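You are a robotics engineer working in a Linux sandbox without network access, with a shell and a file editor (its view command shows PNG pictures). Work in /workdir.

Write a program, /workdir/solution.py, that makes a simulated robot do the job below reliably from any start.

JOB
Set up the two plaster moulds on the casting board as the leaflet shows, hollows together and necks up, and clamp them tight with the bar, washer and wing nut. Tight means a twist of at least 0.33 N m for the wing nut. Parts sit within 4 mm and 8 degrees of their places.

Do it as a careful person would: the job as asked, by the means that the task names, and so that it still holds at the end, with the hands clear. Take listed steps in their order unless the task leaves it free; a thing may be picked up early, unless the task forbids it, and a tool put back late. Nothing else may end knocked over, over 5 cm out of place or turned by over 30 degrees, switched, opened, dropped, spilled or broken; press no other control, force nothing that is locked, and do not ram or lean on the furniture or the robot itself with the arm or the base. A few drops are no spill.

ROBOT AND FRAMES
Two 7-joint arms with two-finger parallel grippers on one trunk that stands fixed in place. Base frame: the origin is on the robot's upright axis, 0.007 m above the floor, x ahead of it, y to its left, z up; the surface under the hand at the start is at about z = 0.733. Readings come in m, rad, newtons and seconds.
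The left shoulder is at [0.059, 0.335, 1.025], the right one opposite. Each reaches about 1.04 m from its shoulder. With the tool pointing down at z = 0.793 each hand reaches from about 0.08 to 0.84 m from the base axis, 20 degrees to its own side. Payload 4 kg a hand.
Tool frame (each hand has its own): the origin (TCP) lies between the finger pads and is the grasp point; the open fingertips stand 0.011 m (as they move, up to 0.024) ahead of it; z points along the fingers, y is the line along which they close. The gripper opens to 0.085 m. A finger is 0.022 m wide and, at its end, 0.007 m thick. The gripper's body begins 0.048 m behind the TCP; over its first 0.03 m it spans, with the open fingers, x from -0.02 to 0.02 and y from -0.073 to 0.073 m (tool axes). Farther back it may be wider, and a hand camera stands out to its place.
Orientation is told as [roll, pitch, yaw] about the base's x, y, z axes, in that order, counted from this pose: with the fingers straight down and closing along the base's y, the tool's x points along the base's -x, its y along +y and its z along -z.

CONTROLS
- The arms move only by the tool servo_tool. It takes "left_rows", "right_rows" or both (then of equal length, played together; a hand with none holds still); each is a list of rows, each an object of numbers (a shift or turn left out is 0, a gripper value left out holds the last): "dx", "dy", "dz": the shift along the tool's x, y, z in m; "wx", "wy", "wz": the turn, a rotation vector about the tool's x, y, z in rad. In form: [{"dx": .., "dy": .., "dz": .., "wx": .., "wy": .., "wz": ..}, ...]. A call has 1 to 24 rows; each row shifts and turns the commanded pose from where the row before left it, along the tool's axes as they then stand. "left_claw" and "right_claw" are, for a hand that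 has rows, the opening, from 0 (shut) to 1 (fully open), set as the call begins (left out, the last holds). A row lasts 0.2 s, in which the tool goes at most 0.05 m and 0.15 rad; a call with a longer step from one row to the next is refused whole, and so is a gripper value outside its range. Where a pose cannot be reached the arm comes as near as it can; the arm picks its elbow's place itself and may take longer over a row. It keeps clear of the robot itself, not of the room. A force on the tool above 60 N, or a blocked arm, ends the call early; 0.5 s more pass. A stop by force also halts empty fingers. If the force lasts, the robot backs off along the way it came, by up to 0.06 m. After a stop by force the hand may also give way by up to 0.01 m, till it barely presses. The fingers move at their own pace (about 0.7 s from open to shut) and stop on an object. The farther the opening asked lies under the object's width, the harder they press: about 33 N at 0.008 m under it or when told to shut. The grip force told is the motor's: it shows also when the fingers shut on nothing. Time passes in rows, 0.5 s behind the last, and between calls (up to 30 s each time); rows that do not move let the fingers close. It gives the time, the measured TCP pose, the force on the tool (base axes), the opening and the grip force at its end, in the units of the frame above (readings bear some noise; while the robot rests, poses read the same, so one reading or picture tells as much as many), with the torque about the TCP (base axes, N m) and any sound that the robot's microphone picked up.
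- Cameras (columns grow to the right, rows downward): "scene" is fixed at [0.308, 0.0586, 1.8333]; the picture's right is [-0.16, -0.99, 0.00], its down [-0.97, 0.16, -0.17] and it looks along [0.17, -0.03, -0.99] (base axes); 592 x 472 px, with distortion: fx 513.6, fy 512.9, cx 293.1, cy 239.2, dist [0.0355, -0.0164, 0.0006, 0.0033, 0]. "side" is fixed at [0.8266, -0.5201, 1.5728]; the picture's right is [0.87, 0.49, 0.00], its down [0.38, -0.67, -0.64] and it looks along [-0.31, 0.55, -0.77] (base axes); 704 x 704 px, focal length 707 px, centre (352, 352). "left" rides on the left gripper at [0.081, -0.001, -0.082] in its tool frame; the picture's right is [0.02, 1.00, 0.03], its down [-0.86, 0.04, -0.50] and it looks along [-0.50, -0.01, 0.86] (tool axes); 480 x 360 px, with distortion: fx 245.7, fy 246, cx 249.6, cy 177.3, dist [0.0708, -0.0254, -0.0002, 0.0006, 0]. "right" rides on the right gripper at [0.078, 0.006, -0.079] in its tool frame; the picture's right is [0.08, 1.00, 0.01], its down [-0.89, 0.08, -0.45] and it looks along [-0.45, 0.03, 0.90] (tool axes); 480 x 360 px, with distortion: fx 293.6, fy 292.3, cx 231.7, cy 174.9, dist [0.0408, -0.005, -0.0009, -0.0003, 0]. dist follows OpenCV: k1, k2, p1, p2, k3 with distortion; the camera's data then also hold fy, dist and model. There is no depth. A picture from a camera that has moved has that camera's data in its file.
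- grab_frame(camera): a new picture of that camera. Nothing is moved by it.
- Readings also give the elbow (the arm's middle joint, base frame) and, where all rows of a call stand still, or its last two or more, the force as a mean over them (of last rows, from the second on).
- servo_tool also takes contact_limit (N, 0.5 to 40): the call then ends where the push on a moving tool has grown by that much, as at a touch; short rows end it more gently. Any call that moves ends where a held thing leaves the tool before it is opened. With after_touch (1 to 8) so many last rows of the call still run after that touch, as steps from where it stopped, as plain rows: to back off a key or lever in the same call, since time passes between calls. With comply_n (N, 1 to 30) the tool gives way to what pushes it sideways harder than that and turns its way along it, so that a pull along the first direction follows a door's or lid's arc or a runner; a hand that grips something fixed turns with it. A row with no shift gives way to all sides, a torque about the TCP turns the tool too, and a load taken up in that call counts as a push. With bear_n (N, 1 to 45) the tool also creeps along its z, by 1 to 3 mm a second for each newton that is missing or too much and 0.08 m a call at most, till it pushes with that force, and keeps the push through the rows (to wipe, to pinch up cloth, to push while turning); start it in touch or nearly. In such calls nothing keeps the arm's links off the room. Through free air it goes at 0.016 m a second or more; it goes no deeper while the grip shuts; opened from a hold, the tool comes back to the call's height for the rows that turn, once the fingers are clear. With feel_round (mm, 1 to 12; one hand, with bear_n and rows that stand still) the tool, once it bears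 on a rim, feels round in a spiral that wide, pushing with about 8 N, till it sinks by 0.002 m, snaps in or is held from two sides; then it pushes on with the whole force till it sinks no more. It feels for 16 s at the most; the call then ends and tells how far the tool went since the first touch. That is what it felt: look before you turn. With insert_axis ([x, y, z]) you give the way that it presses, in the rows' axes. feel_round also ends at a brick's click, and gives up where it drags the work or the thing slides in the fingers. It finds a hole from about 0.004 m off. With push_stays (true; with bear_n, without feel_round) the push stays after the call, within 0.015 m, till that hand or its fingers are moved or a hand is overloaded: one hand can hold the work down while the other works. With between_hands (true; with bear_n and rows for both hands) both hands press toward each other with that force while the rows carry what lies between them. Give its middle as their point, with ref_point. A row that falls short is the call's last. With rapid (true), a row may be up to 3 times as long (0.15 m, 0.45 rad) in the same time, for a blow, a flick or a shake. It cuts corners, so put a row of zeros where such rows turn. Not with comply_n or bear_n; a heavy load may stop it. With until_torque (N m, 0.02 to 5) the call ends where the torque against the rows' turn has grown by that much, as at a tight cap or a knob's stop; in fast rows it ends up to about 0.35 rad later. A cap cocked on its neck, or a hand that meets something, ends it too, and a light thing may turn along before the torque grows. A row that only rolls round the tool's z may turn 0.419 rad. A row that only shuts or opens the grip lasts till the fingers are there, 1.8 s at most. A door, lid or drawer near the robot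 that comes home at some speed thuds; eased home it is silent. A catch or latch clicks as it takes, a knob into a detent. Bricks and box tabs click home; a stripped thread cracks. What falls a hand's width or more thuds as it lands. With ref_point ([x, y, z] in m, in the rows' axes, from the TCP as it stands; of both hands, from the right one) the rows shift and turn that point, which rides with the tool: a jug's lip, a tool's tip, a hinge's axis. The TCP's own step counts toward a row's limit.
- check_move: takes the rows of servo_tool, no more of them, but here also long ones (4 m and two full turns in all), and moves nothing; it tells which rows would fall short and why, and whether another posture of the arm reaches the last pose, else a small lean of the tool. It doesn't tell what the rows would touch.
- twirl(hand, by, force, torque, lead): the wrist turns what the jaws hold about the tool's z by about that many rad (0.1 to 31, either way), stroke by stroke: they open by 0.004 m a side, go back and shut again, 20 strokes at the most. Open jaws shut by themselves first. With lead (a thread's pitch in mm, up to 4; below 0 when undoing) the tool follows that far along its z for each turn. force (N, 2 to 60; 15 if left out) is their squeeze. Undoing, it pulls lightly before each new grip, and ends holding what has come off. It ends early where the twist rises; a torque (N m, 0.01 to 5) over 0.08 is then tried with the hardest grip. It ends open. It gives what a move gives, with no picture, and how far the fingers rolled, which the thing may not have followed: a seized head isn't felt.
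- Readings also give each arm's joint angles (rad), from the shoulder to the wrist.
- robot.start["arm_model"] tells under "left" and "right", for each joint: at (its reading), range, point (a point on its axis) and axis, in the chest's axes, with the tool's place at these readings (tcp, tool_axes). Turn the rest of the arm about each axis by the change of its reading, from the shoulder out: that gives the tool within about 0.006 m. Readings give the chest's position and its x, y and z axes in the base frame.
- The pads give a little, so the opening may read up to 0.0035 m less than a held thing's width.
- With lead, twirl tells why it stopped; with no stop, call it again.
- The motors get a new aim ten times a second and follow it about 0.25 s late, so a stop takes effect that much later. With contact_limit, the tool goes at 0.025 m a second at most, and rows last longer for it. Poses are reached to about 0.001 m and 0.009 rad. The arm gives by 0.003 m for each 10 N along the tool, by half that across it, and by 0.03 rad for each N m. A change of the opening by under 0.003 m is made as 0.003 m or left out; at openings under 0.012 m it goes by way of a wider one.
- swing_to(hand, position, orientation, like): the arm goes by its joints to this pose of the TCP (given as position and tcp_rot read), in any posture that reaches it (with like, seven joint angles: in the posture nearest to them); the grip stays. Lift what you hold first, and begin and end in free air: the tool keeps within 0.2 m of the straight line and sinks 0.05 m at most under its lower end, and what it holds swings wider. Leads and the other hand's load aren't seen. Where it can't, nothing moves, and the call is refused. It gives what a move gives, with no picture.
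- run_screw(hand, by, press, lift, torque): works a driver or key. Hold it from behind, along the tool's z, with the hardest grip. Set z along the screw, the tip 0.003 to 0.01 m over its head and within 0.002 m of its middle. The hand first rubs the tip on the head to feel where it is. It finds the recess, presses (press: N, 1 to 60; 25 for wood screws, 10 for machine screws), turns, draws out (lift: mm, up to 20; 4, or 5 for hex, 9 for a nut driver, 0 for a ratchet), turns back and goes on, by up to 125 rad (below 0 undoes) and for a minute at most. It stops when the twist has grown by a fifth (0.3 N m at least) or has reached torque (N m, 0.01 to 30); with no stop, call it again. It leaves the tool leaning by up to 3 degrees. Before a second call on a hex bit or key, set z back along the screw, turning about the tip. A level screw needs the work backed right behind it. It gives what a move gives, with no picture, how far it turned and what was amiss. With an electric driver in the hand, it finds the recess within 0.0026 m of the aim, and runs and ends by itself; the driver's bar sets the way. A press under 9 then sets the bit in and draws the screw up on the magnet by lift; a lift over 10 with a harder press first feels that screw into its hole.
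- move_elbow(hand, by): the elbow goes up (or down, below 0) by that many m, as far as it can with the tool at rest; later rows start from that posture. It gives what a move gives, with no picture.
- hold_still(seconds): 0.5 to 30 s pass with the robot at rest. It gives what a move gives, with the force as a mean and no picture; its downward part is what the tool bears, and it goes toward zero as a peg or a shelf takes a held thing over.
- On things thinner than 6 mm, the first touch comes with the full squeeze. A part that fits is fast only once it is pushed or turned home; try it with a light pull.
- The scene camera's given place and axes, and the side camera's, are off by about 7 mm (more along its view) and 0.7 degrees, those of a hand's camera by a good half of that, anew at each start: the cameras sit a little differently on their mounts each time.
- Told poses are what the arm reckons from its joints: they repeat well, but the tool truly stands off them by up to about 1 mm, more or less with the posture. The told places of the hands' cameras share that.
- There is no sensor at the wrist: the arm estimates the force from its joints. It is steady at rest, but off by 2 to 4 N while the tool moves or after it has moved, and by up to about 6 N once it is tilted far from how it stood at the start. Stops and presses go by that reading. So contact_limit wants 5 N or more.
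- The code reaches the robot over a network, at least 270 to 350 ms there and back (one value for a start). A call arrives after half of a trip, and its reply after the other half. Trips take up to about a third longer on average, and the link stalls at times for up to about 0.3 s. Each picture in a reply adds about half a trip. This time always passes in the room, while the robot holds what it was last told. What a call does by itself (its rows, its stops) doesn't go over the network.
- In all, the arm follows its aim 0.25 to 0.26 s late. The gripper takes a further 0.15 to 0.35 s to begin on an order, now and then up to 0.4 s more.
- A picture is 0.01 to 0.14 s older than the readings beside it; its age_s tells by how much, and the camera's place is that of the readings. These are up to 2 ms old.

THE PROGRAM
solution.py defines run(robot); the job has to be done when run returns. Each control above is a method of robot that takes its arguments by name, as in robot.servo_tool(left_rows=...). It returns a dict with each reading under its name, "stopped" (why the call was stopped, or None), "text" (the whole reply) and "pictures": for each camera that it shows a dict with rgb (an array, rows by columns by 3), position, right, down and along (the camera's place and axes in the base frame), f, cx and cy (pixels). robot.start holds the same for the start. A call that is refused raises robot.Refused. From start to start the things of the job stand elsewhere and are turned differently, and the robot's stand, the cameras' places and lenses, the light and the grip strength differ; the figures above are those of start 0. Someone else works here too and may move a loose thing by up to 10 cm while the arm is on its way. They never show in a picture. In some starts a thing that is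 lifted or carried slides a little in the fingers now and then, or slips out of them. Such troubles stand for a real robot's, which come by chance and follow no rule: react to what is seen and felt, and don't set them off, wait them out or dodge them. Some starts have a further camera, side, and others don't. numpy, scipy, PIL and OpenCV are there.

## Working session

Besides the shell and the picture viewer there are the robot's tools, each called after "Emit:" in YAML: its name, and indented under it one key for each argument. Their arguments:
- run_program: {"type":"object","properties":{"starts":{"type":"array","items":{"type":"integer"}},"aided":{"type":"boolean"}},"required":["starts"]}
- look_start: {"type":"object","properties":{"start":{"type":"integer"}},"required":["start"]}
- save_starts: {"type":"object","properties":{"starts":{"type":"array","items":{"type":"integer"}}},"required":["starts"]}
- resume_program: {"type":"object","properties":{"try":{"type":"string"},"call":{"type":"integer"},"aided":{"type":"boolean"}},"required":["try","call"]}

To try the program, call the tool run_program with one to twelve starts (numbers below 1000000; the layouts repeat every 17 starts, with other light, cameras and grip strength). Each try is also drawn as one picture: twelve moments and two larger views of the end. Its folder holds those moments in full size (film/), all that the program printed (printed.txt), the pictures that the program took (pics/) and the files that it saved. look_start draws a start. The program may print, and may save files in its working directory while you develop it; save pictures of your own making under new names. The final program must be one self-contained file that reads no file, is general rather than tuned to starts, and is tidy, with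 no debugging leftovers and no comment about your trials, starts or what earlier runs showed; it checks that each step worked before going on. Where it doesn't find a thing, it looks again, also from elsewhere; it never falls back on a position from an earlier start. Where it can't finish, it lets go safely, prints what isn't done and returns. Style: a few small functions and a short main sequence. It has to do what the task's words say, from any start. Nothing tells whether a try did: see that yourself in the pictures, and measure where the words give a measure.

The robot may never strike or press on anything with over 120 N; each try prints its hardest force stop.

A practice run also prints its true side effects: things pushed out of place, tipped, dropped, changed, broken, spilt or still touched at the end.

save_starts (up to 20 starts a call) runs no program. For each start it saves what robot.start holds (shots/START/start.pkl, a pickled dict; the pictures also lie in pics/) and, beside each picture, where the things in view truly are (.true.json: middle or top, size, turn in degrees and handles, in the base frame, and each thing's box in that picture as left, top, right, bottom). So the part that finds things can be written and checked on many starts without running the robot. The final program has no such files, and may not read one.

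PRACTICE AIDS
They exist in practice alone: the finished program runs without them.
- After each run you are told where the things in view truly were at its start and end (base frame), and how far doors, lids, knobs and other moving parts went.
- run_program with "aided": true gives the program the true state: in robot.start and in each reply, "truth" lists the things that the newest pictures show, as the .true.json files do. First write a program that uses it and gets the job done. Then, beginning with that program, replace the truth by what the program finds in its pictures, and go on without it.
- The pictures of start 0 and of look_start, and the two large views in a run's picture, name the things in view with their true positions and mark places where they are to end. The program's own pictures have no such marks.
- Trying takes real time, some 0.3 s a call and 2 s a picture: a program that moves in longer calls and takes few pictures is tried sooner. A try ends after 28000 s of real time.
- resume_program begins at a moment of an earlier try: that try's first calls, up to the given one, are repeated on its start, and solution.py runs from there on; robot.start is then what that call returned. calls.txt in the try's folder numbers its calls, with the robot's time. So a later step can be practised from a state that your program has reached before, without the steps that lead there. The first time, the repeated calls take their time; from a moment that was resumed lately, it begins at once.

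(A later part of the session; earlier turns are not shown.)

```bash
cd /workdir && cat src/a_geometry.py src/b_shape.py src/d_view.py
```

```text
"""Sets up two plaster moulds on the casting board and clamps them with bar, washer and wing nut.

Things are found by fitting their edges to the pictures of the hand cameras. A pose is a 4 x 4 matrix in the
base frame; a part's own frame has its origin in the middle of its underside.
"""
import collections
import contextlib
import dataclasses
import functools
import itertools

import cv2
import numpy as np
from scipy.spatial.transform import Rotation

MM = 1e-3
UP = np.array([0.0, 0.0, 1.0])


# ---------------------------------------------------------------- poses

def shift(x=0.0, y=0.0, z=0.0):
    pose = np.eye(4)
    pose[:3, 3] = x, y, z
    return pose


def turn(x=0.0, y=0.0, z=0.0):
    pose = np.eye(4)
    pose[:3, :3] = cv2.Rodrigues(np.array([x, y, z], float))[0]
    return pose


def nudge(six):
    return shift(*six[:3]) @ turn(*six[3:6])


def level(x, y, z, yaw=0.0):
    return shift(x, y, z) @ turn(z=yaw)


def inv(pose):
    return np.linalg.inv(pose)


def apply(pose, points):
    return np.asarray(points) @ pose[:3, :3].T + pose[:3, 3]


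def rotvec(pose):
    return Rotation.from_matrix(pose[:3, :3]).as_rotvec()


def yaw_of(pose):
    return np.arctan2(pose[1, 0], pose[0, 0])


def bearing(vector):
    return np.arctan2(vector[1], vector[0])


def norm(vectors):
    return np.linalg.norm(vectors, axis=-1)


def unit(vectors):
    return vectors / np.maximum(norm(vectors), 1e-12)[..., None]


def dot(a, b):
    return np.sum(a * b, -1)


# ---------------------------------------------------------------- shapes

BLOCK_RESTS = [(0, 90), (90, 0), (0, 180)]
ON_EDGE, TOPPLING = [(90, 0)], [(52, 0), (-52, 0)]
ACROSS_X, ACROSS_Y, ACROSS_Z = turn(z=np.pi / 2), turn(), turn(x=np.pi / 2)


class Shape:
    """Points on a thing's edges, with the faces that meet there, and boxes that fill it. Drawn in mm."""

    def __init__(self, name, size, stuff, period, rests=(), leans=(), pits=()):
        self.name, self.stuff = name, stuff
        self.size = np.array(size) * MM
        self.period = period                # the smallest turn about z that leaves it looking the same
        self.rests = [turn(*np.radians(rest)) for rest in [(0, 0), *rests]]     # how it can lie on the table
        self.leans = [turn(*np.radians(lean)) for lean in [(0, 0), *leans]]     # from which it falls upright
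        self.pits = np.array(pits, float).reshape(-1, 3) * MM                   # mouths of holes that look dark
        self.edges = np.zeros((0, 4, 3))    # point, direction, two face normals
        self.smooth = np.zeros(0, bool)     # edges that show in outline only
        self.boxes = np.zeros((0, 2, 3))
        self.pinches = []

    def pinch(self, way, width, height, bite, cost=0.0):
        """It can be held across that way's y axis at this height, with the fingertips up to bite beyond."""
        self.pinches.append((way, np.array([width, height, bite]) * MM, cost))
        return self

    def edge(self, a, b, face1, face2, smooth=False):
        count = int(np.ceil(norm(b - a) / max(1.5, self.size.max() / MM / 45)))
        rows = [[(a + (b - a) * (i + 0.5) / count) * MM, unit(b - a), face1, face2] for i in range(count)]
        self.edges = np.concatenate([self.edges, rows])
        self.smooth = np.append(self.smooth, [smooth] * count)

    def wall(self, feet, heads, rounded=False):
        """A wall between two outlines, with the material on their left."""
        faces = unit(np.cross(feet[1:] - feet[:-1], heads[:-1] - feet[:-1]))
        lid = np.round(unit(heads.mean(0) - feet.mean(0)))
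        for i, face in enumerate(faces):
            self.edge(heads[i], heads[i + 1], face, lid)
            self.edge(feet[i], feet[i + 1], face, -lid)
            if i or np.allclose(feet[0], feet[-1]):
                self.edge(feet[i], heads[i], face, faces[i - 1], rounded)
        return self

    def line(self, outline, face=UP):
        for a, b in zip(outline, outline[1:]):
            self.edge(a, b, face, face)
        return self

    def fill(self, length, width, low, high, x=0.0, y=0.0):
        box = [[x - length / 2, y - width / 2, low], [x + length / 2, y + width / 2, high]]
        self.boxes = np.concatenate([self.boxes, np.array([box]) * MM])
        return self

    def block(self, length, width, low, high, x=0.0, y=0.0):
        self.wall(rectangle(length, width, low, x, y), rectangle(length, width, high, x, y))
        return self.fill(length, width, low, high, x, y)

    def cone(self, radius, low, top_radius, high):
        for a, b in ((1.84, 0.76), (1.4, 1.4), (0.76, 1.84)):
            self.fill(a * top_radius, b * top_radius, low, high)
        return self.wall(circle(radius, low), circle(top_radius, high), rounded=True)

    def without(self, where):
        keep = ~where(*(self.edges[:, 0].T / MM))
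        self.edges, self.smooth = self.edges[keep], self.smooth[keep]
        return self

    def rescale(self, factor):
        for lengths in (self.size, self.boxes, self.pits, self.edges[:, 0], *(pinch[1] for pinch in self.pinches)):
            lengths *= factor

    def middle(self, pose):
        return apply(pose, [0, 0, self.size[2] / 2])

    def nudged(self, pose, six):
        """The pose, shifted and turned about the shape's middle."""
        return shift(*self.middle(pose)) @ nudge(six) @ shift(*-self.middle(pose)) @ pose


@dataclasses.dataclass(eq=False)
class Thing:
    shape: Shape
    pose: np.ndarray
    score: float = 0.0      # its likeness to the pictures, from 0 to 1
    share: float = 0.0      # of its edges, how many were found in them
    credit: float = 0.0     # ranks it against other readings of the same pictures

    def middle(self):
        return self.shape.middle(self.pose)

    def upright(self):
        return self.pose[2, 2] > 0.9


def rectangle(length, width, z, x=0.0, y=0.0):
    corners = np.array([[-1, -1, 0], [1, -1, 0], [1, 1, 0], [-1, 1, 0], [-1, -1, 0]])
    return corners * [length / 2, width / 2, 0] + [x, y, z]


def circle(radius, z, x=0.0, share=1.0):
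    angles = np.linspace(-np.pi, np.pi, int(24 * share) + 1) * share
    return np.column_stack([x + radius * np.cos(angles), radius * np.sin(angles), z + 0 * angles])


def board_shape():
    board = Shape("casting board", (256, 120, 175.6), "wood", np.pi).block(254.5, 118.8, 0, 19.4)
    for x in (-66, 66):
        for side in (-1, 1):
            board.block(56.1, 6.2, 19.4, 26.6, x, 32.7 * side).block(6.2, 40.2, 19.4, 26.6, x + 43.7 * side)
    return board.cone(3.4, 22, 3.4, 130).cone(4.1, 130, 4.1, 173).line(circle(11.2, 22)).line(circle(3, 175.5))


def foot_shape():
    foot = Shape("mould foot", (76, 54, 25), "white", np.pi, BLOCK_RESTS)
    foot.wall(rectangle(76, 54, 0), rectangle(76, 54, 25)).line(rectangle(64.2, 42.3, 25)).line(circle(11, 15.6))
    for side in (-1, 1):
        foot.fill(76, 5.8, 15, 25, y=24.1 * side).fill(5.8, 54, 15, 25, x=35.1 * side)
    return foot.fill(76, 54, 0, 15).pinch(ACROSS_Y, 54, 18, 8).pinch(ACROSS_X, 76, 18, 8, cost=0.5)


def half_shape():
    """The hollow faces -x."""
    half = Shape("mould half", (38, 54, 85.3), "white", 2 * np.pi, [*BLOCK_RESTS, (0, -90), (-90, 0)])
    half.block(38.1, 54.2, 9.4, 75.7).fill(29.3, 36.6, 0, 85.3, -4.4)
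    half.wall(rectangle(29.3, 36.6, 0, -4.4), rectangle(31.8, 41.5, 9.4, -3.15))
    half.wall(rectangle(31.8, 41.5, 75.7, -3.15), rectangle(29.3, 36.6, 85.3, -4.4))
    half.without(lambda x, y, z: (x < -19) & (np.abs(y) < np.where(z > 85, 8, np.where(z < 0.1, 11, 20.5))))
    half.line(circle(7.9, 85.3, -19, 0.5)).line(circle(10.75, 0, -19, 0.5), -UP)
    vase = ((10.75, 0), (15, 10), (17.3, 22), (17.8, 34), (13.7, 51), (7.5, 63), (6.5, 74), (7.9, 85.3))
    for side in (-1, 1):
        half.line(np.array([[-19.05, radius * side, z] for radius, z in vase]), np.array([-1, 0, 0]))
    for height, cost in ((64, 0.0), (42, 0.3), (21, 0.5)):
        half.pinch(ACROSS_Y, 54.2, height, 10, cost)
    return half.pinch(ACROSS_X, 38.1, 64, 10, cost=0.5)


def collar_shape():
    collar = Shape("mould collar", (76, 54, 34.8), "white", np.pi, BLOCK_RESTS, pits=[0, 0, 34.8])
    collar.block(76, 54, 0, 25).cone(12.5, 25, 11.1, 34.8).line(circle(7.7, 34.8)).line(rectangle(64.2, 42.3, 0), -UP)
    return collar.pinch(ACROSS_Y, 54, 14, 10).pinch(ACROSS_X, 76, 14, 10, cost=0.5)


def bar_shape():
    bar = Shape("clamp bar", (196, 42, 14), "wood", np.pi, ON_EDGE, TOPPLING, pits=[[-66, 0, 7], [66, 0, 7]])
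    for z, face in ((13.8, UP), (0, -UP)):
        bar.line(circle(4.55, z), face).line(circle(13.5, z, -66), face).line(circle(13.5, z, 66), face)
    return bar.block(196.1, 42.2, 0, 13.8).pinch(ACROSS_Y, 42.2, 8, 5.5).pinch(ACROSS_Z, 13.8, 6.9, -7)


def washer_shape():
    washer = Shape("washer", (28, 28, 9), "dark", 0.0, ON_EDGE, TOPPLING, pits=circle(1.5, 7)[::6])
    washer.wall(circle(14, 0), circle(14, 8.8)).wall(circle(4.4, 0.4)[::-1], circle(4.4, 8.2)[::-1])
    washer.smooth[:] = True
    for yaw in np.arange(8) * np.pi / 8:
        washer.pinch(turn(z=yaw), 27.5, 5, 3.3).fill(6.6, 6.6, 0, 8.8, 9.2 * np.cos(2 * yaw), 9.2 * np.sin(2 * yaw))
    return washer


def nut_shape():
    """The wings spread along y."""
    nut = Shape("wing nut", (19, 45.4, 23.7), "steel", np.pi, [(0, 115), (0, 98.5), (0, 180)], [(0, -20), (0, 20)])
    nut.cone(9.5, 0, 7.7, 12).line(circle(4.2, 0), -UP).line(circle(4.2, 12))
    wing = np.array([[0, 8.8, 2.5], [0, 11.3, 2.5], [0, 22.7, 13], [0, 22, 21], [0, 20.5, 23], [0, 18, 23.7],
                     [0, 12.5, 21.8], [0, 7.3, 12]])
    for outline, y in ((wing, 1), (wing[::-1] * [1, -1, 1], -1)):
        nut.wall(outline - [2, 0, 0], outline + [2, 0, 0], rounded=True)
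        nut.fill(4, 9, 13, 21.5, y=17.2 * y).fill(4, 8.5, 8.5, 15, y=13.3 * y).fill(4, 6, 4, 12, y=9.8 * y)
    return nut.pinch(ACROSS_Y, 45.4, 17, 8)


def finger_shape():
    """The edges of the open fingers that the hand's camera sees, in the tool frame."""
    fingers = Shape("fingers", (22, 30, 38), "dark", np.pi)
    for side in (-1, 1):
        for line in ([[-10.85, 42.6, -24], [-10.85, 42.6, 7]], [[-8, 42.6, 11.15], [8, 42.6, 11.15]]):
            fingers.line(np.array(line) * [1, side, 1], np.array([0, -side, 0]))
        for line in ([[11, 44.05, -24], [11, 44.05, 7]], [[11, 49.25, 7], [11, 49.25, -26.15], [11, 44.3, -26.15]]):
            fingers.line(np.array(line) * [1, side, 1], np.array([1, 0, 0]))
    return fingers


def leaflet_shape():
    """Its origin is the middle of its front edge, from which it leans back along +x."""
    leaflet = Shape("leaflet", (193, 420, 120), "white", 2 * np.pi)
    for k in range(1, 27):
        leaflet.fill(193 - 5.1 * k, 419, 10 * k - 10, 10 * k, x=96.5 + 2.55 * k)
    return leaflet.line(np.array([[61, 210, 121.0], [0, 210, 1], [0, -210, 1], [61, -210, 121]]))


def corners(boxes):
    return np.stack([np.where(pick, boxes[:, 0], boxes[:, 1]) for pick in itertools.product((0, 1), repeat=3)], 1)


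# ---------------------------------------------------------------- fitting shapes to pictures

class View:
    """One picture of a hand's camera, with the camera's pose and the hand that shows in it."""

    def __init__(self, picture, arm):
        self.rgb = np.asarray(picture["rgb"])
        self.told = shift(*picture["position"])
        axes = np.column_stack([picture["right"], picture["down"], picture["along"]])
        self.told[:3, :3] = Rotation.from_matrix(axes).as_matrix()
        self.arm, self.pose = arm, self.told @ arm.correction
        self.focal = np.array([picture["f"], picture.get("fy", picture["f"])])
        self.centre = np.array([picture["cx"], picture["cy"]]) - 0.5
        self.dist = np.array(picture.get("dist", np.zeros(5)), float)
        self.tone = cv2.GaussianBlur(np.log(self.rgb.astype(np.float32) + 30), (0, 0), 0.7)
        self.tool, self.maps = arm.pose, {}
        self.near = [(hand_boxes(arm.opening, 2.5 * MM)[:7], arm.pose)]     # the hand and what it holds
        coarse = np.mgrid[:self.rgb.shape[1]:8, :self.rgb.shape[0]:8].T
        self.free = np.float32(~self.covered(self.pose[:3, 3] + self.rays(coarse))).reshape(coarse.shape[:2])

    def pixels(self, points):
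        """Where points given in the camera's frame show."""
        flat = points[..., :2] / np.maximum(points[..., 2:], 1e-3)
        flat = np.clip(flat, -1.5, 1.5)
        x, y = flat[..., 0], flat[..., 1]
        k1, k2, p1, p2 = self.dist[:4]
        r = x * x + y * y
        gain = 1 + k1 * r + k2 * r * r
        bent = [x * gain + 2 * p1 * x * y + p2 * (r + 2 * x * x), y * gain + p1 * (r + 2 * y * y) + 2 * p2 * x * y]
        return np.stack(bent, -1) * self.focal + self.centre

    def project(self, points):
        return self.pixels(apply(inv(self.pose), points))

    def rays(self, pixels):
        flat = (np.array(pixels, float).reshape(-1, 1, 2) - self.centre) / self.focal
        flat = cv2.undistortPoints(flat, np.eye(3), self.dist)[:, 0]
        return np.column_stack([flat, np.ones(len(flat))]) @ self.pose[:3, :3].T

    def inside(self, pixels, margin=3):
        return np.all((pixels > margin) & (pixels < np.array(self.rgb.shape[1::-1]) - 1 - margin), axis=-1)

    def offside(self, point):
        """How far a point shows from the picture's clearest part, above the fingers."""
        return norm(self.project(point) / self.rgb.shape[1::-1] - [0.5, 0.3])

    def covered(self, points, others=()):
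        eye = self.pose[:3, 3]
        return np.any([hidden(apply(inv(pose), eye), apply(inv(pose), points), boxes)
                       for boxes, pose in [*self.near, *((t.shape.boxes, t.pose) for t in others)]], 0)

    def shows(self, shape, pose, others=()):
        """The share of a shape that is in the picture and not behind other things."""
        probes = apply(pose, shape.edges[::len(shape.edges) // 40, 0])
        inside = self.inside(self.project(probes))
        return np.mean(inside & ~self.covered(probes, others)) if inside.any() else 0.0

    def sample(self, pixels, image=None):
        pixels = pixels.astype(np.float32)
        return cv2.remap(self.tone if image is None else image, pixels[..., 0], pixels[..., 1], cv2.INTER_LINEAR,
                         borderMode=cv2.BORDER_REPLICATE)


def hand_boxes(opening, margin=0.0):
    """Fingertips, finger links, palm, wrist and camera, as boxes in the tool frame."""
    half, tip = opening / 2 / MM, tip_ahead(opening) / MM
    finger = [[[-11, half, tip - 38], [11, half + 8, tip]],
              [[-8, half + 6, tip - 38], [8, half + 14, tip - 10]],
              [[-14, half + 2, tip - 62], [14, half + 27, tip - 36]]]
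    mirrored = [[[a[0], -b[1], a[2]], [b[0], -a[1], b[2]]] for a, b in finger]
    body = [[[-20, -73, -110], [20, 73, -48]], [[-41, -45, -330], [41, 45, -72]], [[-56, -18, -122], [-30, 18, -72]],
            [[30, -22, -125], [103, 22, -72]], [[30, -50, -190], [85, 50, -125]], [[-75, -75, -385], [75, 75, -250]]]
    return np.array(finger + mirrored + body, float) * MM + np.array([[-margin], [margin]])


def tip_ahead(opening):
    """How far the fingertips stand ahead of the TCP."""
    return np.sqrt(0.057 ** 2 - (opening / 2 - 0.005) ** 2) - 0.0325


def hidden(eye, points, boxes):
    """Which points lie behind one of the boxes, seen from the eye."""
    def behind(points, boxes):
        rays = np.ascontiguousarray((points - eye + 1e-12).T)[:, None]
        a, b = np.ascontiguousarray((boxes + [[0.1 * MM], [-0.1 * MM]] - eye).transpose(1, 2, 0))[..., None] / rays
        enter, leave = np.minimum(a, b).max(0), np.maximum(a, b).min(0)
        return ((enter < leave) & (enter < 1) & (leave > 0)).any(0)

    result = behind(points, np.array([[boxes[:, 0].min(0, initial=1), boxes[:, 1].max(0, initial=-1)]]))
    result[result.copy()] = behind(points[result], boxes)
    return result


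def facing_edges(shape, eye, every=1):
    """The edge points of a shape, with their directions, that show from an eye in its own frame."""
    edges, smooth = shape.edges[::every], shape.smooth[::every]
    facing = np.einsum("nkj,nj->nk", edges[:, 2:], eye - edges[:, 0]) > 0
    edges = edges[np.where(smooth, facing[:, 0] != facing[:, 1], facing.any(1))]
    return edges[~hidden(eye, edges[:, 0], shape.boxes), :2]


def visible_edges(view, shape, pose, others=()):
    """The edge points that the view shows, with their pixels and normals."""
    edges = facing_edges(shape, apply(inv(pose), view.pose[:3, 3]))
    points = apply(pose, [edges[:, 0], edges[:, 0] + 0.1 * MM * edges[:, 1]])
    pixels, ahead = view.project(points)
    keep = view.inside(pixels) & (~view.covered(points[0], others) | (shape.name == "fingers"))
    return edges[keep, 0], pixels[keep], unit(ahead - pixels)[keep, ::-1] * [1, -1]


def edge_strength(view, pixels, normals, reach):
    """The picture's contrast across each edge, at every half pixel from -reach to reach."""
    steps = np.arange(-reach - 0.5, reach + 0.75, 0.5)
    line = pixels[:, None] + normals[:, None] * steps[:, None]
    along = (normals[:, ::-1] * [1, -1])[:, None]
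    tone = sum(view.sample(line + k * along) for k in (-1, 0, 1)) / 3
    return norm(tone[:, 2:] - tone[:, :-2])


def match_edges(view, shape, pose, others, reach):
    """For each visible edge point: the point, the nearest clear edge in the picture, its normal, a weight."""
    points, pixels, normals = visible_edges(view, shape, pose, others)
    if not len(points):
        return points, pixels, normals, np.zeros(0)
    strength = edge_strength(view, pixels, normals, reach)
    left, middle, right = strength[:, :-2], strength[:, 1:-1], strength[:, 2:]
    steps = np.arange(-reach + 0.5, reach - 0.25, 0.5)
    peaks = middle * (middle >= left) * (middle > right)
    best = (np.arange(len(points)), np.argmax(peaks / (peaks + 0.2) * np.exp(-(steps / reach) ** 2), 1))
    bend = np.minimum(left[best] - 2 * middle[best] + right[best], -1e-6)
    offset = steps[best[1]] + np.clip(0.25 * (left[best] - right[best]) / bend, -0.25, 0.25)
    return points, pixels + normals * offset[:, None], normals, np.clip((peaks[best] - 0.02) / 0.12, 0, 1)


def fit(sightings, place, spread, reaches=(8, 5, 3, 2, 2), start=None):
    """Finds the numbers x that lay the shapes' edges on those in the pictures.

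    A sighting is (view, shape, things that may hide it); place(x) gives each sighting's pose, and spread how far
    each number is expected to lie from zero. Returns x and the share of the edges that was found.
    """
    spread = np.array(spread, float)
    x = np.zeros(len(spread)) if start is None else np.array(start, float)

    def misses(x):
        return [np.sum((view.project(apply(pose, points)) - found) * normals, 1)
                for (view, _, _), pose, (points, found, normals, _) in zip(sightings, place(x), matches)]

    for reach in reaches:
        matches = [match_edges(view, shape, pose, others, reach)
                   for (view, shape, others), pose in zip(sightings, place(x))]
        clear = np.concatenate([match[3] for match in matches])
        miss = np.concatenate(misses(x))
        slopes = np.column_stack([(np.concatenate(misses(x + step)) - miss) / 1e-3 for step in np.diag(spread) * 1e-3])
        change = np.zeros(len(x))
        for width in (reach, reach / 2, reach / 4, reach / 4):
            weighted = slopes.T * (clear / (1 + ((miss + slopes @ change) / width) ** 2) ** 2)
            change = -np.linalg.solve(weighted @ slopes + np.eye(len(x)), weighted @ miss + x / spread)
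        x += change * spread
    return x, np.sum(np.sqrt(clear) * np.exp(-np.concatenate(misses(x)) ** 2)) / max(len(clear), 30)
```

```bash
cd /workdir && cat src/e_search.py; cat dev/hooks.py; ls; ls dev
```

```text
# ---------------------------------------------------------------- searching pictures

LIKELY = {"wood": 0.55, "white": 0.48, "steel": 0.46, "dark": 0.3}      # the likeness from which a thing counts as seen
CERTAIN = 0.66
FOUND = 0.3         # the share of its edges from which a fitted thing counts as seen
PLAIN = 0.39        # the same, where the edges of its neighbours may stand in for its own
SURE = 0.52         # the same, where the thing may be anywhere
ROUGH_TABLE = 0.735


def stuff_map(view, stuff):
    """How much each pixel looks like that material, from 0 to 1, judged against the dark table."""
    if not view.maps:
        rgb = cv2.GaussianBlur(view.rgb.astype(np.float32) + 4, (0, 0), 0.8)
        low, high = np.percentile(rgb.mean(2), [20, 45])
        rgb /= rgb[(rgb.mean(2) >= low) & (rgb.mean(2) <= high)].mean(0)
        wood = np.clip((rgb[..., 0] / rgb[..., 2] - 1.2) / 0.2, 0, 1)
        dark = np.clip((1.75 - rgb.mean(2)) / 0.45, 0, 1)
        contrast = cv2.morphologyEx(view.tone.mean(2), cv2.MORPH_GRADIENT, np.ones((3, 3)))
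        view.maps = {"wood": wood, "white": (1 - dark) * (1 - wood), "dark": dark * (1 - wood), "steel": 1 - wood,
                     "busy": np.clip(contrast / 0.2, 0, 1) ** 2}
    return view.maps[stuff]


def direction_maps(tone):
    """How clearly an edge lies near each cell, for eight directions of its normal."""
    du, dv = (cv2.Sobel(tone, cv2.CV_32F, *order, scale=1 / 8) for order in ((1, 0), (0, 1)))
    across = np.array([np.sum((du * np.cos(a) + dv * np.sin(a)) ** 2, 2) for a in np.arange(8) * np.pi / 8])
    along = np.roll(across, 4, 0)
    maps = np.maximum(across - 2 * along, 0) / (across + along + 0.025 ** 2)
    return [(one + cv2.dilate(one, np.ones((3, 3)))) / 2 for one in maps]


def tile_layers(view, stuff, centre, cell, half, others):
    """The view on a level grid: edges by direction, the material, the background, what shows at all, and pits."""
    def grid(fine):
        ticks = ((np.arange((2 * half + 1) * fine) + 0.5) / fine - half - 0.5) * cell
        return centre + np.stack([*np.meshgrid(ticks, ticks), np.zeros((len(ticks),) * 2)], -1)

    eye, points, size = view.pose[:3, 3], grid(1).reshape(-1, 3), (2 * half + 1,) * 2
    pixels = view.project(grid(int(np.clip(np.ceil(cell * view.focal[0] / norm(centre - eye)), 1, 4))))
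    tone, material, dark = (cv2.resize(view.sample(pixels, image), size, interpolation=cv2.INTER_AREA)
                            for image in (view.tone, stuff_map(view, stuff), stuff_map(view, "dark")))
    shown = (view.inside(view.project(points)) & ~view.covered(points, others)).reshape(size)
    known = view.covered(2 * points - eye, others).reshape(size)
    pit = np.clip((cv2.blur(tone, (half | 1,) * 2) - tone).mean(2) / 0.15 - 0.5, 0.4 * known, 1)
    return np.array([*direction_maps(tone), material, np.maximum(dark, 0.7 * known), shown, pit], np.float32) * shown


def tile_marks(eye, shape, pose, centre, cell):
    """The layers and cells in which a shape's edges, its material and its background should show."""
    def flat(points):
        return eye + (points - eye) * (centre[2] - eye[2]) / np.minimum(points[:, 2:] - eye[2], -MM)

    own_eye = apply(inv(pose), eye)
    edges = facing_edges(shape, own_eye, every=len(shape.edges) // 260 + 1)
    points = flat(apply(pose, edges[:, 0]))
    normals = np.cross(UP, unit(flat(apply(pose, edges[:, 0] + 0.1 * MM * edges[:, 1])) - points))
    flanks = np.concatenate([(points + normals * side * shape.size.max())[::2] for side in (-0.06, 0.06)])
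    inner = hidden(own_eye, apply(inv(pose), 2 * flanks - eye), shape.boxes)
    directions = np.round(np.arctan2(normals[:, 1], normals[:, 0]) / np.pi * 8).astype(int) % 8
    pits = (11, flat(apply(pose, shape.pits))) if len(shape.pits) and pose[2, 2] > 0.9 else (10, points[::8])
    return [(layer, np.round((spots - centre)[:, :2].T / cell).astype(int))
            for layer, spots in ((directions, points), (8, flanks[inner]), (9, flanks[~inner]), pits)]


def clearest(views, shape, pose, others):
    """Up to three views that show the place best."""
    views = sorted(views, key=lambda view: view.offside(pose[:3, 3]))
    return list(itertools.islice((view for view in views if view.shows(shape, pose, others) > 0.3), 3))


def tile_scores(views, shape, poses, centre, cell, cells, others):
    """From 0 to 1, how well the clearest views bear out each pose, shifted by up to so many cells."""
    margin = int(0.75 * norm(shape.size) / cell)
    found, shown = np.zeros((2, len(poses), 4, 2 * cells + 1, 2 * cells + 1), np.float32)
    needed = np.ones((len(poses), 4, 1, 1))
    for view in clearest(views, shape, poses[0], others):
        layers = tile_layers(view, shape.stuff, centre, cell, cells + margin, others)
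        windows = np.lib.stride_tricks.sliding_window_view(layers, found.shape[2:], axis=(1, 2))
        for i, pose in enumerate(poses):
            for k, (layer, spots) in enumerate(tile_marks(view.pose[:3, 3], shape, pose, centre, cell)):
                u, v = np.clip(spots + margin, 0, 2 * margin)
                found[i, k] += windows[layer, v, u].sum(0)
                shown[i, k] += windows[10, v, u].sum(0)
                needed[i, k] = 0.7 * len(u) + 0.1
    return np.prod(np.minimum(found / np.maximum(shown, needed) * np.reshape([1, 1.4, 1.1, 2], (4, 1, 1)), 1), 1)


def middle_of(shape, pose):
    """The point over a shape's middle at the height of most edges that show from above."""
    middle = shape.middle(pose)
    return np.append(middle[:2], np.median(apply(pose, facing_edges(shape, apply(inv(pose), middle + UP))[:, 0])[:, 2]))


def looks_like(views, stuff, points):
    """How far the views show that material at an array of points, from -1 to 1; 0 where none shows the point."""
    total = count = 0
    for view in views:
        pixels = view.project(points)
        shown = view.inside(pixels) * view.sample(pixels / 8, view.free)
        total, count = total + shown * (2 * view.sample(pixels, stuff_map(view, stuff)) - 1), count + shown
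    return total / np.maximum(count, 1)


def likely_spots(views, shape, height, others, most):
    """The places, clear of the other things, where something of the shape's size and material stands out."""
    cell, small = 4 * MM, shape.stuff in ("dark", "steel")
    grid = np.mgrid[0.17:0.92:cell, -0.7:0.7:cell, :1].T[0] + UP * height
    total, count = np.zeros((2, *grid.shape[:2]), np.float32)
    for view in views:
        pixels = view.project(grid)
        shown = view.inside(pixels)
        shown[shown.copy()] = ~view.covered(2 * grid[shown] - view.pose[:3, 3], others)
        shown = cv2.erode(np.float32(shown), np.ones((3, 3)))
        total += shown * view.sample(pixels, stuff_map(view, "busy" if small else shape.stuff))
        count += shown
    width = np.median(shape.size) / 3 / cell
    near, around = (cv2.GaussianBlur(total, (0, 0), w) / (cv2.GaussianBlur(count, (0, 0), w) + doubt)
                    for w, doubt in ((width, 0.5), (2.5 * width, 0.01)))
    likely = near - around
    peaks = (likely == cv2.dilate(likely, np.ones((int(4 * width) | 1,) * 2))) & (likely > (0.02 if small else 0.08))
    return grid[peaks][np.argsort(-likely[peaks])[:most]]


def search(views, shape, rest, spot, others=()):
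    """The likeliest poses near a spot of a shape that rests so, turned any way."""
    cell, cells, middle = max(shape.size.max() / 40, 1.2 * MM), 12, middle_of(shape, rest)
    period = shape.period if abs(rest[2, 2]) > 0.99 else 2 * np.pi
    centre = np.append(spot[:2], middle[2])
    poses = [level(*centre, yaw) @ shift(*-middle) @ rest for yaw in np.arange(0, period or 0.1, np.pi / 20)]
    scores = tile_scores(views, shape, poses, centre, cell, cells, others)
    by_yaw = scores.max((1, 2))
    tops = (by_yaw >= np.maximum(np.roll(by_yaw, 1), np.roll(by_yaw, -1))) & (by_yaw > max(0.85 * by_yaw.max(), 0.15))
    return [shift(*(np.array(cv2.minMaxLoc(scores[k])[3]) - cells) * cell) @ poses[k]
            for k in sorted(np.flatnonzero(tops), key=lambda k: -by_yaw[k])[:4]]


def twin(shape, pose, like):
    """Of the poses in which the shape looks the same as in this one, the nearest to like."""
    spin = yaw_of(inv(pose) @ like)
    return pose @ turn(z=np.round(spin / shape.period) * shape.period if shape.period else spin)


def apart(shape, pose, other):
    """About how far the points of a shape move between two poses."""
    swung = norm(rotvec(inv(twin(shape, pose, other)) @ other)) * shape.size[:2].max() / 2
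    return norm(shape.middle(pose) - shape.middle(other)) + swung


def likeness(views, shape, pose, others=()):
    """From 0 to 1, how well the views bear out that the shape lies there."""
    return tile_scores(views, shape, [pose], middle_of(shape, pose), max(shape.size.max() / 80, MM), 0, others).max()


def settle(views, shape, pose, others=(), rise=0.5 * MM, lean=1e-4, reaches=(5, 3, 2, 2)):
    """Refines a pose, and rates the thing that stands there."""
    def place(x):
        return [shape.nudged(pose, x)] * 3

    sightings = [(view, shape, others) for view in clearest(views, shape, pose, others)]
    if not sightings:
        return Thing(shape, pose)
    spin = 0.2 if shape.period or pose[2, 2] < 0.9 else 1e-4
    x, share = fit(sightings, place, [0.01, 0.01, rise, lean, lean, spin], reaches)
    pose = place(x)[0]
    score = likeness(views, shape, pose, others)
    detail = np.mean([len(facing_edges(shape, apply(inv(pose), view.pose[:3, 3]))) for view, _, _ in sightings])
    return Thing(shape, pose, score, share, score * detail * share ** 2)


def resting(shape, rest, height):
    """The pose in which a shape, turned so, lies at that height with its middle over the origin."""
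    return shift(*-shape.middle(rest)[:2], height - apply(rest, shape.edges[:, 0])[:, 2].min()) @ rest


def overlaps(thing, others, margin=0.0):
    """Whether much of the thing lies inside one of the others, widened by the margin."""
    points = 0.8 * apply(thing.pose, thing.shape.edges[::4, :1]) + 0.2 * thing.middle()
    for other in others:
        local, (low, high) = apply(inv(other.pose), points), other.shape.boxes.swapaxes(0, 1)
        if np.all((local > low - margin) & (local < high + margin), 2).any(1).mean() > 0.1:
            return True
    return False


def guesses(views, shape, rest, spots, others, **options):
    """Things of that shape, resting so near the spots, that the views may show, each with its likeness."""
    poses = [pose for spot in spots for pose in search(views, shape, rest, spot, others)]
    return [settle(views, shape, pose, others, **options) for pose in poses]


def ranked(things):
    return sorted(things, key=lambda thing: -thing.credit)


def find_things(views, wanted, table, others):
    """Finds as many of the wanted shapes on the table as the views show, the plainest first."""
    found, wanted, margin = [], list(wanted), np.array([3, 3, 20]) * MM
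    for stuff, any_rest in itertools.product(LIKELY, (False, True)):
        enough = LIKELY[stuff] if any_rest else CERTAIN
        count, known, tried = sum(shape.stuff == stuff for shape in wanted), others + found, []
        for shape in (shape for shape in dict.fromkeys(wanted) if shape.stuff == stuff and (any_rest or count > 1)):
            for rest in (resting(shape, rest, table) for rest in shape.rests[:None if any_rest else 1]):
                spots = likely_spots(views, shape, middle_of(shape, rest)[2], known, count + 7)
                tried += guesses(views, shape, rest, spots, known)
        for thing in ranked(thing for thing in tried if thing.share > SURE):
            if thing.score > enough and thing.shape in wanted and not overlaps(thing, others + found, margin):
                found.append(thing)
                wanted.remove(thing.shape)
    return found


def spots_on(support, shape):
    """Spots all over the top of a thing, as close together as a search for the shape needs them."""
    counts = np.ceil(support.shape.size[:2] / max(0.6 * shape.size.max(), 0.029))
    grid = (np.mgrid[:counts[0], :counts[1]].reshape(2, -1).T + 0.5) / counts - 0.5
    return apply(support.pose, [[*spot, support.shape.boxes[0, 1, 2]] for spot in grid * support.shape.size[:2]])


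def find_propped(views, shape, table, supports, others):
    """Looks for a shape that has come to lie on one of the supports, or leans on something."""
    def best(count):
        return ranked(thing for thing in tried if not overlaps(thing, others))[:count]

    tried, free = [], {"rise": 0.01, "lean": 0.2, "reaches": (8, 6, 4, 3, 2, 2)}
    spots = [[x, y, table] for x, y, _ in likely_spots(views, shape, table + shape.size.min(), others, 6)]
    spots += [spot for support in supports for spot in spots_on(support, shape)]
    for rest, spot in itertools.product(shape.rests, spots):
        tried += guesses(views, shape, resting(shape, rest, spot[2]), [spot], others, **free)
    for thing, lean in itertools.product(best(6), ((0.3, 0), (-0.3, 0), (0, 0.3), (0, -0.3))):
        tried += guesses(views, shape, shape.nudged(thing.pose, [0, 0, 0, *lean]), [thing.middle()], others, **free)
    for thing in best(4):
        for _ in range(8):
            tried.append(thing := settle(views, shape, thing.pose, others, **free))
    return [thing for thing in best(1) if thing.score > LIKELY[shape.stuff] and thing.share > PLAIN]


def find_leaflet(views, table):
    """Tries poses of the leaflet for no paper just outside its outline, and no bare table inside."""
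    leaflet = leaflet_shape()
    outline = leaflet.edges[::5]
    inward = unit(np.cross(outline[:, 1], [0.89, 0, -0.45]))
    random, best = np.random.default_rng(0), np.array([[0.7, 0.0, 0.0]])
    for spread, count, gap in (([0.35, 0.5, 0.7], 20000, 0.04), ([0.03, 0.08, 0.15], 10000, 0.015),
                               ([0.015, 0.03, 0.05], 5000, 0.005)):
        tried = random.choice(best, count) + random.uniform(-1, 1, (count, 3)) * spread
        (x, y, yaw), score = tried.T[..., None], 0
        for weight, stuff, depth in ((0.2, "dark", -gap), (-0.2, "white", -gap), (-0.3, "dark", gap),
                                     (-0.3, "dark", 0.08)):
            a, b, c = (outline[:, 0] + depth * inward).T
            points = [x + a * np.cos(yaw) - b * np.sin(yaw), y + a * np.sin(yaw) + b * np.cos(yaw), table + c + 0 * x]
            score = score + weight * looks_like(views, stuff, np.stack(points, -1)).mean(1)
        best = tried[np.argsort(-score)[:30]]
    return Thing(leaflet, level(*best[0, :2], table, best[0, 2]), score.max()) if score.max() > 0.35 else None


def find_board(views, shape, heights, rise):
    """The board, standing within about rise of one of the heights."""
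    spots = likely_spots(views, shape, np.mean(heights) + 0.02, (), 5)
    tried = ranked(thing for height in heights
                   for thing in guesses(views, shape, shift(z=height), spots, (), rise=rise, reaches=(8, 6, 4, 3)))
    return tried[0] if tried and tried[0].score > 0.25 else None


def calibrate(views, arms, board, pose):
    """Fits the cameras' places on the hands to the board and the open fingers.

    Returns the board's pose, its size against the drawing, and the share of edges that was found.
    """
    def place(x):
        for arm, six in zip(arms, x[5:17].reshape(2, 6)):
            arm.correction = nudge(six)
        for view, slack in zip(views, x[17:].reshape(-1, 3)):
            view.pose = shift(*slack) @ view.told @ view.arm.correction
        tools = [shift(*slack) @ view.tool for view, slack in zip(views, x[17:].reshape(-1, 3))]
        return [pose @ level(*x[:4]) @ np.diag([1 + x[4]] * 3 + [1])] * len(views) + tools

    sightings = [(view, shape, ()) for shape in (board, finger_shape()) for view in views]
    spread = [0.01, 0.01, 0.015, 0.1, 0.07] + ([3 * MM] * 3 + [0.006] * 3) * 2 + [0.15 * MM] * 3 * len(views)
    x, _ = fit(sightings[:len(views)], place, spread, (14, 10, 8, 6, 4, 3, 2))
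    x, share = fit(sightings, place, spread, (12, 8, 6, 4, 3, 2, 2), start=x)
    place(x)
    return pose @ level(*x[:4]), 1 + x[4], share


def track(views, group, others):
    """Refits things that move as one on the level; returns the share of their edges that was found."""
    root, poses = group[0].pose, [thing.pose for thing in group]
    sightings = [(view, thing.shape, [t for t in others if t is not thing]) for view in views for thing in group]

    def place(x):
        return [root @ level(*x) @ inv(root) @ pose for pose in poses] * len(views)

    x, share = fit(sightings, place, [3 * MM, 3 * MM, 0.05 * MM, 0.03], (6, 4, 3, 2, 2))
    if share > FOUND:
        for thing, pose in zip(group, place(x)):
            thing.pose = pose
    return share


def held_pose(view, shape, grasp):
    """Refits the tool's pose on a held shape, which may have slid or swung between the pads."""
    def place(x):
        return [view.tool @ shift(z=0.01) @ nudge(x) @ shift(z=-0.01) @ inv(grasp)]

    STATE['prior'] = grasp  # DEV
    best, spread = (0.0, None), [2 * MM, 0.2 * MM, 3 * MM, 0.004, 0.015, 0.004]
    for pitch, across, out in itertools.product((0, -0.15, 0.15), (0, -5 * MM, 5 * MM), (0, 4 * MM, 8 * MM, -4 * MM)):
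        x, share = fit([(view, shape, ())], place, spread, (8, 6, 4, 3, 2, 2), [across, 0, out, 0, pitch, 0])
        best = max(best, (share, x), key=lambda pair: pair[0])
        if share > 0.6:
            break
    log("   held", shape.name, "share %.2f" % best[0], best[1] * 1000)  # DEV
    return inv(place(best[1])[0]) @ view.tool if best[0] > FOUND else None




# ---- development hooks
import pickle, time, traceback, os, base64, io
np.set_printoptions(precision=1, suppress=True, linewidth=200)
PROBE = False
LOG = open('log.txt', 'w'); CALLS = open('trace.txt', 'w'); STATE = dict(n=0, truth=[], all={}, t=0, pic=0)
def log(*a):
    print(f"[{STATE['n']}]", *a, file=LOG, flush=True)
class Spy:
    def __init__(s, r): s.r = r; s.start = r.start; s.Refused = r.Refused
    def __getattr__(s, name):
        def f(**k):
            brief = {a: (b if not a.endswith('rows') else (len(b), [round(sum(r.get(c, 0) for r in b) * 1000, 1) for c in ('dx', 'dy', 'dz', 'wx', 'wy', 'wz')])) for a, b in k.items() if a not in ('like', 'position', 'orientation')}
            STATE['n'] += 1
            try: r = getattr(s.r, name)(**k)
            except s.r.Refused as e:
                print(STATE['n'], name, brief, 'REFUSED', e, file=CALLS, flush=True); log('REFUSED', name, e); raise
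            h = k.get('hand') or ('left' if 'left_rows' in k else 'right')
            if name == 'grab_frame':
                STATE['truth'] = r.get('truth') or []
                for t in STATE['truth']: STATE['all'][(t['name'], round(t['centre'][0] * 50), round(t['centre'][1] * 50))] = t
                print(STATE['n'], 'look', k, file=CALLS, flush=True)
            else:
                print(STATE['n'], name[:5], brief, '-> t%.0f' % r['t'], np.array(r[h + '_position']) * 1000, 'F', r[h + '_wrist_force'], 'T', r[h + '_ft_torque'], 'o', r[h + '_opening'], 'g', r[h + '_grasp_force'], 'q', np.array(r[h + '_joint angles']), r['stopped'] or '', [l for l in r['text'].split('\n') if not l.startswith(('left_', 'right_', 'chest', 't:'))], file=CALLS, flush=True)
            return r
        return f
def true_err(shape, pose, pool=None):
    name = {'washer': 'thrust washer'}.get(shape.name, shape.name)
    tt = [t for t in (STATE['truth'] if pool is None else pool) if t['name'] == name]
    if not tt: return '-'
    m = shape.middle(pose); t = min(tt, key=lambda t: norm(m - t['centre'])); per = shape.period or 1e-3
    dy = yaw_of(pose) - np.radians(t['yaw']) - (np.pi / 2 if name == 'wing nut' else 0)
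    return f"err {(m - t['centre']) * 1000} yaw {np.degrees((dy + per / 2) % per - per / 2):.1f} tilt {np.degrees(np.arccos(min(pose[2, 2], 1))):.1f}/{t['tilt']}"
def snap(view, items, tag):
    z = 2; im = cv2.resize(np.ascontiguousarray(view.rgb[:, :, ::-1]), None, fx=z, fy=z, interpolation=cv2.INTER_CUBIC)
    for k, (shape, pose, o) in enumerate(items):
        for u in (visible_edges(view, shape, pose, o)[1] + 0.5) * z - 0.5: cv2.circle(im, tuple(np.round(u).astype(int)), 1, [(0, 255, 0), (0, 0, 255), (255, 0, 255), (255, 200, 0)][k % 4], -1)
    cv2.putText(im, f"{STATE['n']} {tag}", (5, 25), 0, 0.9, (0, 255, 255), 2)
    cv2.imwrite(f"o{STATE['n']:03d}_{tag}.jpg", im)
def keep(kind, view, **k):
    with open('kept.pkl', 'ab') as f: pickle.dump(dict(k, kind=kind, n=STATE['n'], truth=STATE['truth'], view={a: b for a, b in vars(view).items() if a not in ('tone', 'maps', 'arm')}), f)
def log_found(found):
    for t in found: log('  found', t.shape.name, t.middle() * 1000, '%.2f/%.2f' % (t.score, t.share), true_err(t.shape, t.pose, STATE['all'].values()))
def log_review(thing, best, wanted, view):
    d = apart(thing.shape, thing.pose, best.pose)
    if wanted: keep('review', view, shape=thing.shape.name, size=thing.shape.size, pose=thing.pose, fitted=best.pose)
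    if wanted or d > .005 or best.score < LIKELY[thing.shape.stuff]:
        log('   review' if wanted else '   other', thing.shape.name, '%.2f (%.2f %.2f) moved %.1f' % (best.score, *STATE['scores'], d * 1000), true_err(best.shape, best.pose))
        snap(view, [(best.shape, best.pose, ())], 'review' if wanted else 'other')
def log_move(m):
    a, b = m.thing.pose @ m.grasp, m.goal @ m.grasp
    log('MOVE', m.thing.shape.name, m.arm.name, 'seat' if m.seat else 'SIDE', 'cost %.2f' % m.cost, 'from', a[:3, 3] * 1000, 'to', b[:3, 3] * 1000, 'tilts', np.degrees(np.arcsin([a[2, 0], b[2, 0]])), 'w %.0f gap %.0f' % (m.width * 1000, m.gap * 1000), 'cpu %.0f' % time.process_time())
def log_held(view, m):
    keep('held', view, shape=m.thing.shape.name, size=m.thing.shape.size, grasp=STATE.get('prior'), fitted=m.grasp)
    p = view.tool @ inv(m.grasp); log('      ', true_err(m.thing.shape, p)); STATE['held'] = (m.thing.shape, p, ()); snap(view, [STATE['held']], 'held')
def log_track(view, seat, share, bench):
    log('   track %.2f' % share, true_err(seat.group[0].shape, seat.group[0].pose))
    snap(view, [(t.shape, t.pose, bench.things(but=t)) for t in seat.group], 'track')
def log_seated(bench, views, part, x, share):
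    view = views[-1]
    log('   seated' if len(views) == 1 else '   inspected', part.shape.name, '%.2f' % share, x * 1000, 'goal', true_err(part.shape, part.pose)); snap(view, [(part.shape, part.pose @ nudge(x), bench.things(but=part))], 'seated')
def log_nut(arm, twist):
    v = arm.look(); t = {t['name']: t for t in STATE['truth']}
    n, b = t.get('wing nut'), t.get('casting board')
    log('   twist %.2f' % twist, *(('nut', np.array(n['centre']) * 1000, n['yaw'], n['tilt'], 'board', np.array(b['centre']) * 1000, b['yaw']) if n and b else ()), 'tcp', arm.pose[:3, 3] * 1000, '%.0f' % np.degrees(yaw_of(arm.pose)))
def checkpoint(bench, move=None):
    done = [s for st in bench.steps for s in st if s.part]
    if PROBE and len(done) in (1, 3, 5, 7, 9, 10) and len(done) != STATE.get('probed'):
        STATE['probed'] = len(done); old = list(bench.views); views = bench.look_round(); bench.views = old
        log('probe board %.2f' % fit([(v, bench.board.shape, bench.things(but=bench.board)) for v in views], lambda x: [bench.board.pose @ level(*x)] * 6, [.003, .003, 5e-5, .03])[1])
        for s in done[-4:]: log('probe present', bench.sits(views, s.part))
        for s in bench.next_seats(): log('probe absent', bench.sits(views, Thing(s.shape, s.pose())))
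    views, bench.views = bench.views, []
    with open(f"cp{STATE['n']:03d}.pkl", 'wb') as f: pickle.dump(_flat((bench, move)), f)
    bench.views = views
def _flat(root):
    objs = {}
    def walk(o):
        if isinstance(o, Spy): return ('$robot',)
        if isinstance(o, (Bench, Arm, Thing, Shape, Seat, Move, list)):
            if id(o) not in objs:
                objs[id(o)] = None
                objs[id(o)] = ('list', [walk(v) for v in o]) if isinstance(o, list) else (type(o).__name__, {k: walk(v) for k, v in vars(o).items() if k != 'reply'})
            return ('$ref', id(o))
        return ('$val', o)
    return [walk(o) for o in root], objs
def _unflat(data, robot):
    roots, objs = data
    made = {k: [] if c == 'list' else object.__new__(globals()[c]) for k, (c, _) in objs.items()}
    def get(v): return robot if v[0] == '$robot' else made[v[1]] if v[0] == '$ref' else v[1]
    for k, (c, d) in objs.items():
        if c == 'list': made[k].extend(get(v) for v in d)
        else: vars(made[k]).update({a: get(v) for a, v in d.items()})
    return [get(r) for r in roots]
def restore(robot):
    import zlib
    bench, move = _unflat(pickle.loads(zlib.decompress(base64.b64decode(CHECKPOINT))), robot)
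    for a in bench.arms: a.tried = getattr(a, 'tried', []); a.holding = a.holding * (abs(robot.start[a.name + "_opening"] - a.holding) < .005 if a.name + "_opening" in robot.start else 0); a.read(robot.hold_still(seconds=0.5))
    scale = bench.board.shape.size[2] / board_shape().size[2]; new = {}
    for o in bench.things() + [s for st in bench.steps for s in st]:
        if o.shape.name not in new:
            new[o.shape.name] = globals()[o.shape.name.split()[-1] + '_shape']()
            if o.shape.name != 'leaflet': new[o.shape.name].rescale(scale)
        o.shape = new[o.shape.name]
    return bench, move
_run = run
def run(robot):
    try: (resumed if 'resumed' in globals() else _run)(Spy(robot))
    except Exception: log(traceback.format_exc()); print(traceback.format_exc()[-600:])
    log('END cpu %.0f' % time.process_time())
dev
pics
runs
shots
solution.py
src
start0
base.py
build.py
cal4.pkl
cal_1.pkl
cal_11.pkl
cal_15.pkl
cal_16.pkl
cal_18.pkl
cal_23.pkl
cal_27.pkl
cal_3.pkl
cal_31.pkl
cal_5.pkl
cal_8.pkl
cal_9.pkl
cam.py
collect.py
digest.py
ed.py
errs.py
hooks.py
lib.py
measure.py
mont.py
r_go.py
state.py
t_board.py
t_leaflet.py
t_parts.py
t_plan.py
t_prop.py
tr.sh
truth.py
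```

```bash
cd /workdir && cat dev/tr.sh; cat dev/state.py; tail -25 runs/025_start120/log.txt | cut -c1-260; grep -h REFUSED runs/02*/log.txt | cut -c1-200 | sort | uniq -c | sort -rn | head -20
```

```text
#!/bin/bash
# tr.sh run from to
sed -n "$2,$3p" /workdir/runs/$1/trace.txt | sed 's/ q \[[^]]*\]//; s/\["[a-z]* joints[^"]*"//; s/; the commanded pose now[^[]*//; s/the force on the tool changed by as much as was asked/TOUCH/; s/_rows//; s/ (\(left\|right\) hand)//; s/\(claw.: 0\.[0-9][0-9]\)[0-9]*/\1/' | tr -d "'" | cut -c1-${4:-330}
"""Offline: bench as of a checkpoint, with a run's views."""
exec(open('/workdir/dev/lib.py').read())
_h=open('/workdir/dev/hooks.py').read(); exec(_h[_h.index('def _unflat'):_h.index('def restore')])
def bench_at(run,n):
    cps=sorted(glob.glob(run+'/cp*.pkl')); f=[c for c in cps if int(c[-7:-4])<=n][-1]
    b,_=_unflat(pickle.load(open(f,'rb')),None)
    if not hasattr(b,'board'): b.board,b.leaflet=b.standing[:2]
    V,arms=load_run(run)
    for a,t in zip(arms,b.arms): a.correction=t.correction; t.tried=[]
    for v in V.values(): v.pose=v.told@v.arm.correction
    scale=b.board.shape.size[2]/board_shape().size[2]; new={}
    def fresh(s):
        if s.name not in new:
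            new[s.name]=globals()[s.name.split()[-1]+'_shape']()
            if s.name!='leaflet': new[s.name].rescale(scale)
        return new[s.name]
    for o in b.things()+[s for st in b.steps for s in st]: o.shape=fresh(o.shape)
    return b,V
def drop(b,name,near=None):
    c=[t for t in b.loose if name in t.shape.name]; t=min(c,key=lambda t:norm(t.middle()[:2]-near)) if near else c[0]; b.loose.remove(t); return t
def show(t): return f"{t.shape.name} {t.middle()*1000} tilt {np.degrees(np.arccos(np.clip(t.pose[2,2],-1,1))):.0f} yaw {np.degrees(yaw_of(t.pose)):.0f} score {t.score:.2f} share {t.share:.2f} credit {t.credit:.1f}"
def showmove(m):
    a,g=m.thing.pose@m.grasp,m.goal@m.grasp
    return f"{m.arm.name} {'seat' if m.seat else 'side'} cost {m.cost:.2f} from {a[:3,3]*1000} z{a[:3,2]} to {g[:3,3]*1000} z{g[:3,2]} w {m.width*1000:.0f} gap {m.gap*1000:.0f} goal tilt {np.degrees(np.arccos(np.clip(m.goal[2,2],-1,1))):.0f}"
[179]    held mould half share 0.69 [-0.6  0.1 -0.4  0.6 -1.2 -0.8]
[179]        err [-0.3 -0.6 -1.1] yaw -0.1 tilt 0.1/0
[179]    track 0.74 err [-0.1 -0.2 -0.9] yaw 0.0 tilt 0.0/0
[181]    over seat -0.6 None
[184]    seated mould half 0.66 [-0.1  0.  -0.2  0.2 -1.8  0.2] goal err [-0.9 -0.4 -1.1] yaw 0.0 tilt 0.0/0
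[184] MOVE mould half left seat cost 0.00 from [410.3 -86.3 819.4] to [558.1 137.4 853.3] tilts [-0. -0.] w 50 gap 9 cpu 103
[187]    review mould half 0.75 (0.75 0.74) moved 1.1 err [-0.6 -0.7 -0.4] yaw 0.2 tilt 0.0/0
[189]    review mould half 0.77 (0.77 0.74) moved 0.4 err [-0.5 -0.8 -0.8] yaw 0.2 tilt 0.0/0
[191]    review mould half 0.84 (0.84 0.78) moved 0.7 err [-0.3 -0.7 -1.5] yaw 0.2 tilt 0.0/0
[197]    held mould half share 0.77 [-0.   0.   0.5 -2.4  1.7 -0.5]
[197]        err [ 0.1 -0.8 -1.8] yaw 0.5 tilt 0.3/0
[197]    track 0.65 err [-0.5 -1.4 -0.9] yaw 0.0 tilt 0.0/0
[200]    held mould half share 0.40 [-0.  -0.  -0.2  0.7 -2.8  0.5]
[200]        err [-0.6 -0.9 -1.2] yaw -0.1 tilt 0.1/0
[200]    track 0.60 err [-0.4 -1.3 -0.9] yaw 0.1 tilt 0.0/0
[202]    over seat -0.7 None
[205]    seated mould half 0.58 [-0.6 -0.2 -0.1  0.7 -2.5 -0.1] goal err [-0.6 -1.1 -1.1] yaw 0.1 tilt 0.0/0
[205] MOVE mould half left SIDE cost 1.60 from [ 564.8 -109.7  785.2] to [710.  292.5 817. ] tilts [ 40. -50.] w 35 gap 9 cpu 108
[209]    review mould half 0.87 (0.87 0.76) moved 1.1 err [-1.2 -0.7  1. ] yaw -0.1 tilt 90.0/90
[211]    review mould half 0.89 (0.89 0.83) moved 0.3 err [-1.  -0.6  0.9] yaw -0.2 tilt 90.0/90
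[213]    review mould half 0.89 (0.89 0.82) moved 1.3 err [-0.9 -0.7 -0.4] yaw -0.3 tilt 90.0/90
[218] REFUSED swing_to it found no way there; nothing moved
[220] REFUSED swing_to it found no way there; nothing moved
[222] REFUSED swing_to it found no way there; nothing moved
[229] END cpu 112
      1 [489] REFUSED swing_to it found no way there; nothing moved
      1 [453] REFUSED swing_to it found no way there; nothing moved
      1 [263] REFUSED swing_to it found no way there; nothing moved
      1 [262] REFUSED swing_to it found no way there; nothing moved
      1 [222] REFUSED swing_to it found no way there; nothing moved
      1 [220] REFUSED swing_to it found no way there; nothing moved
      1 [218] REFUSED swing_to it found no way there; nothing moved
```

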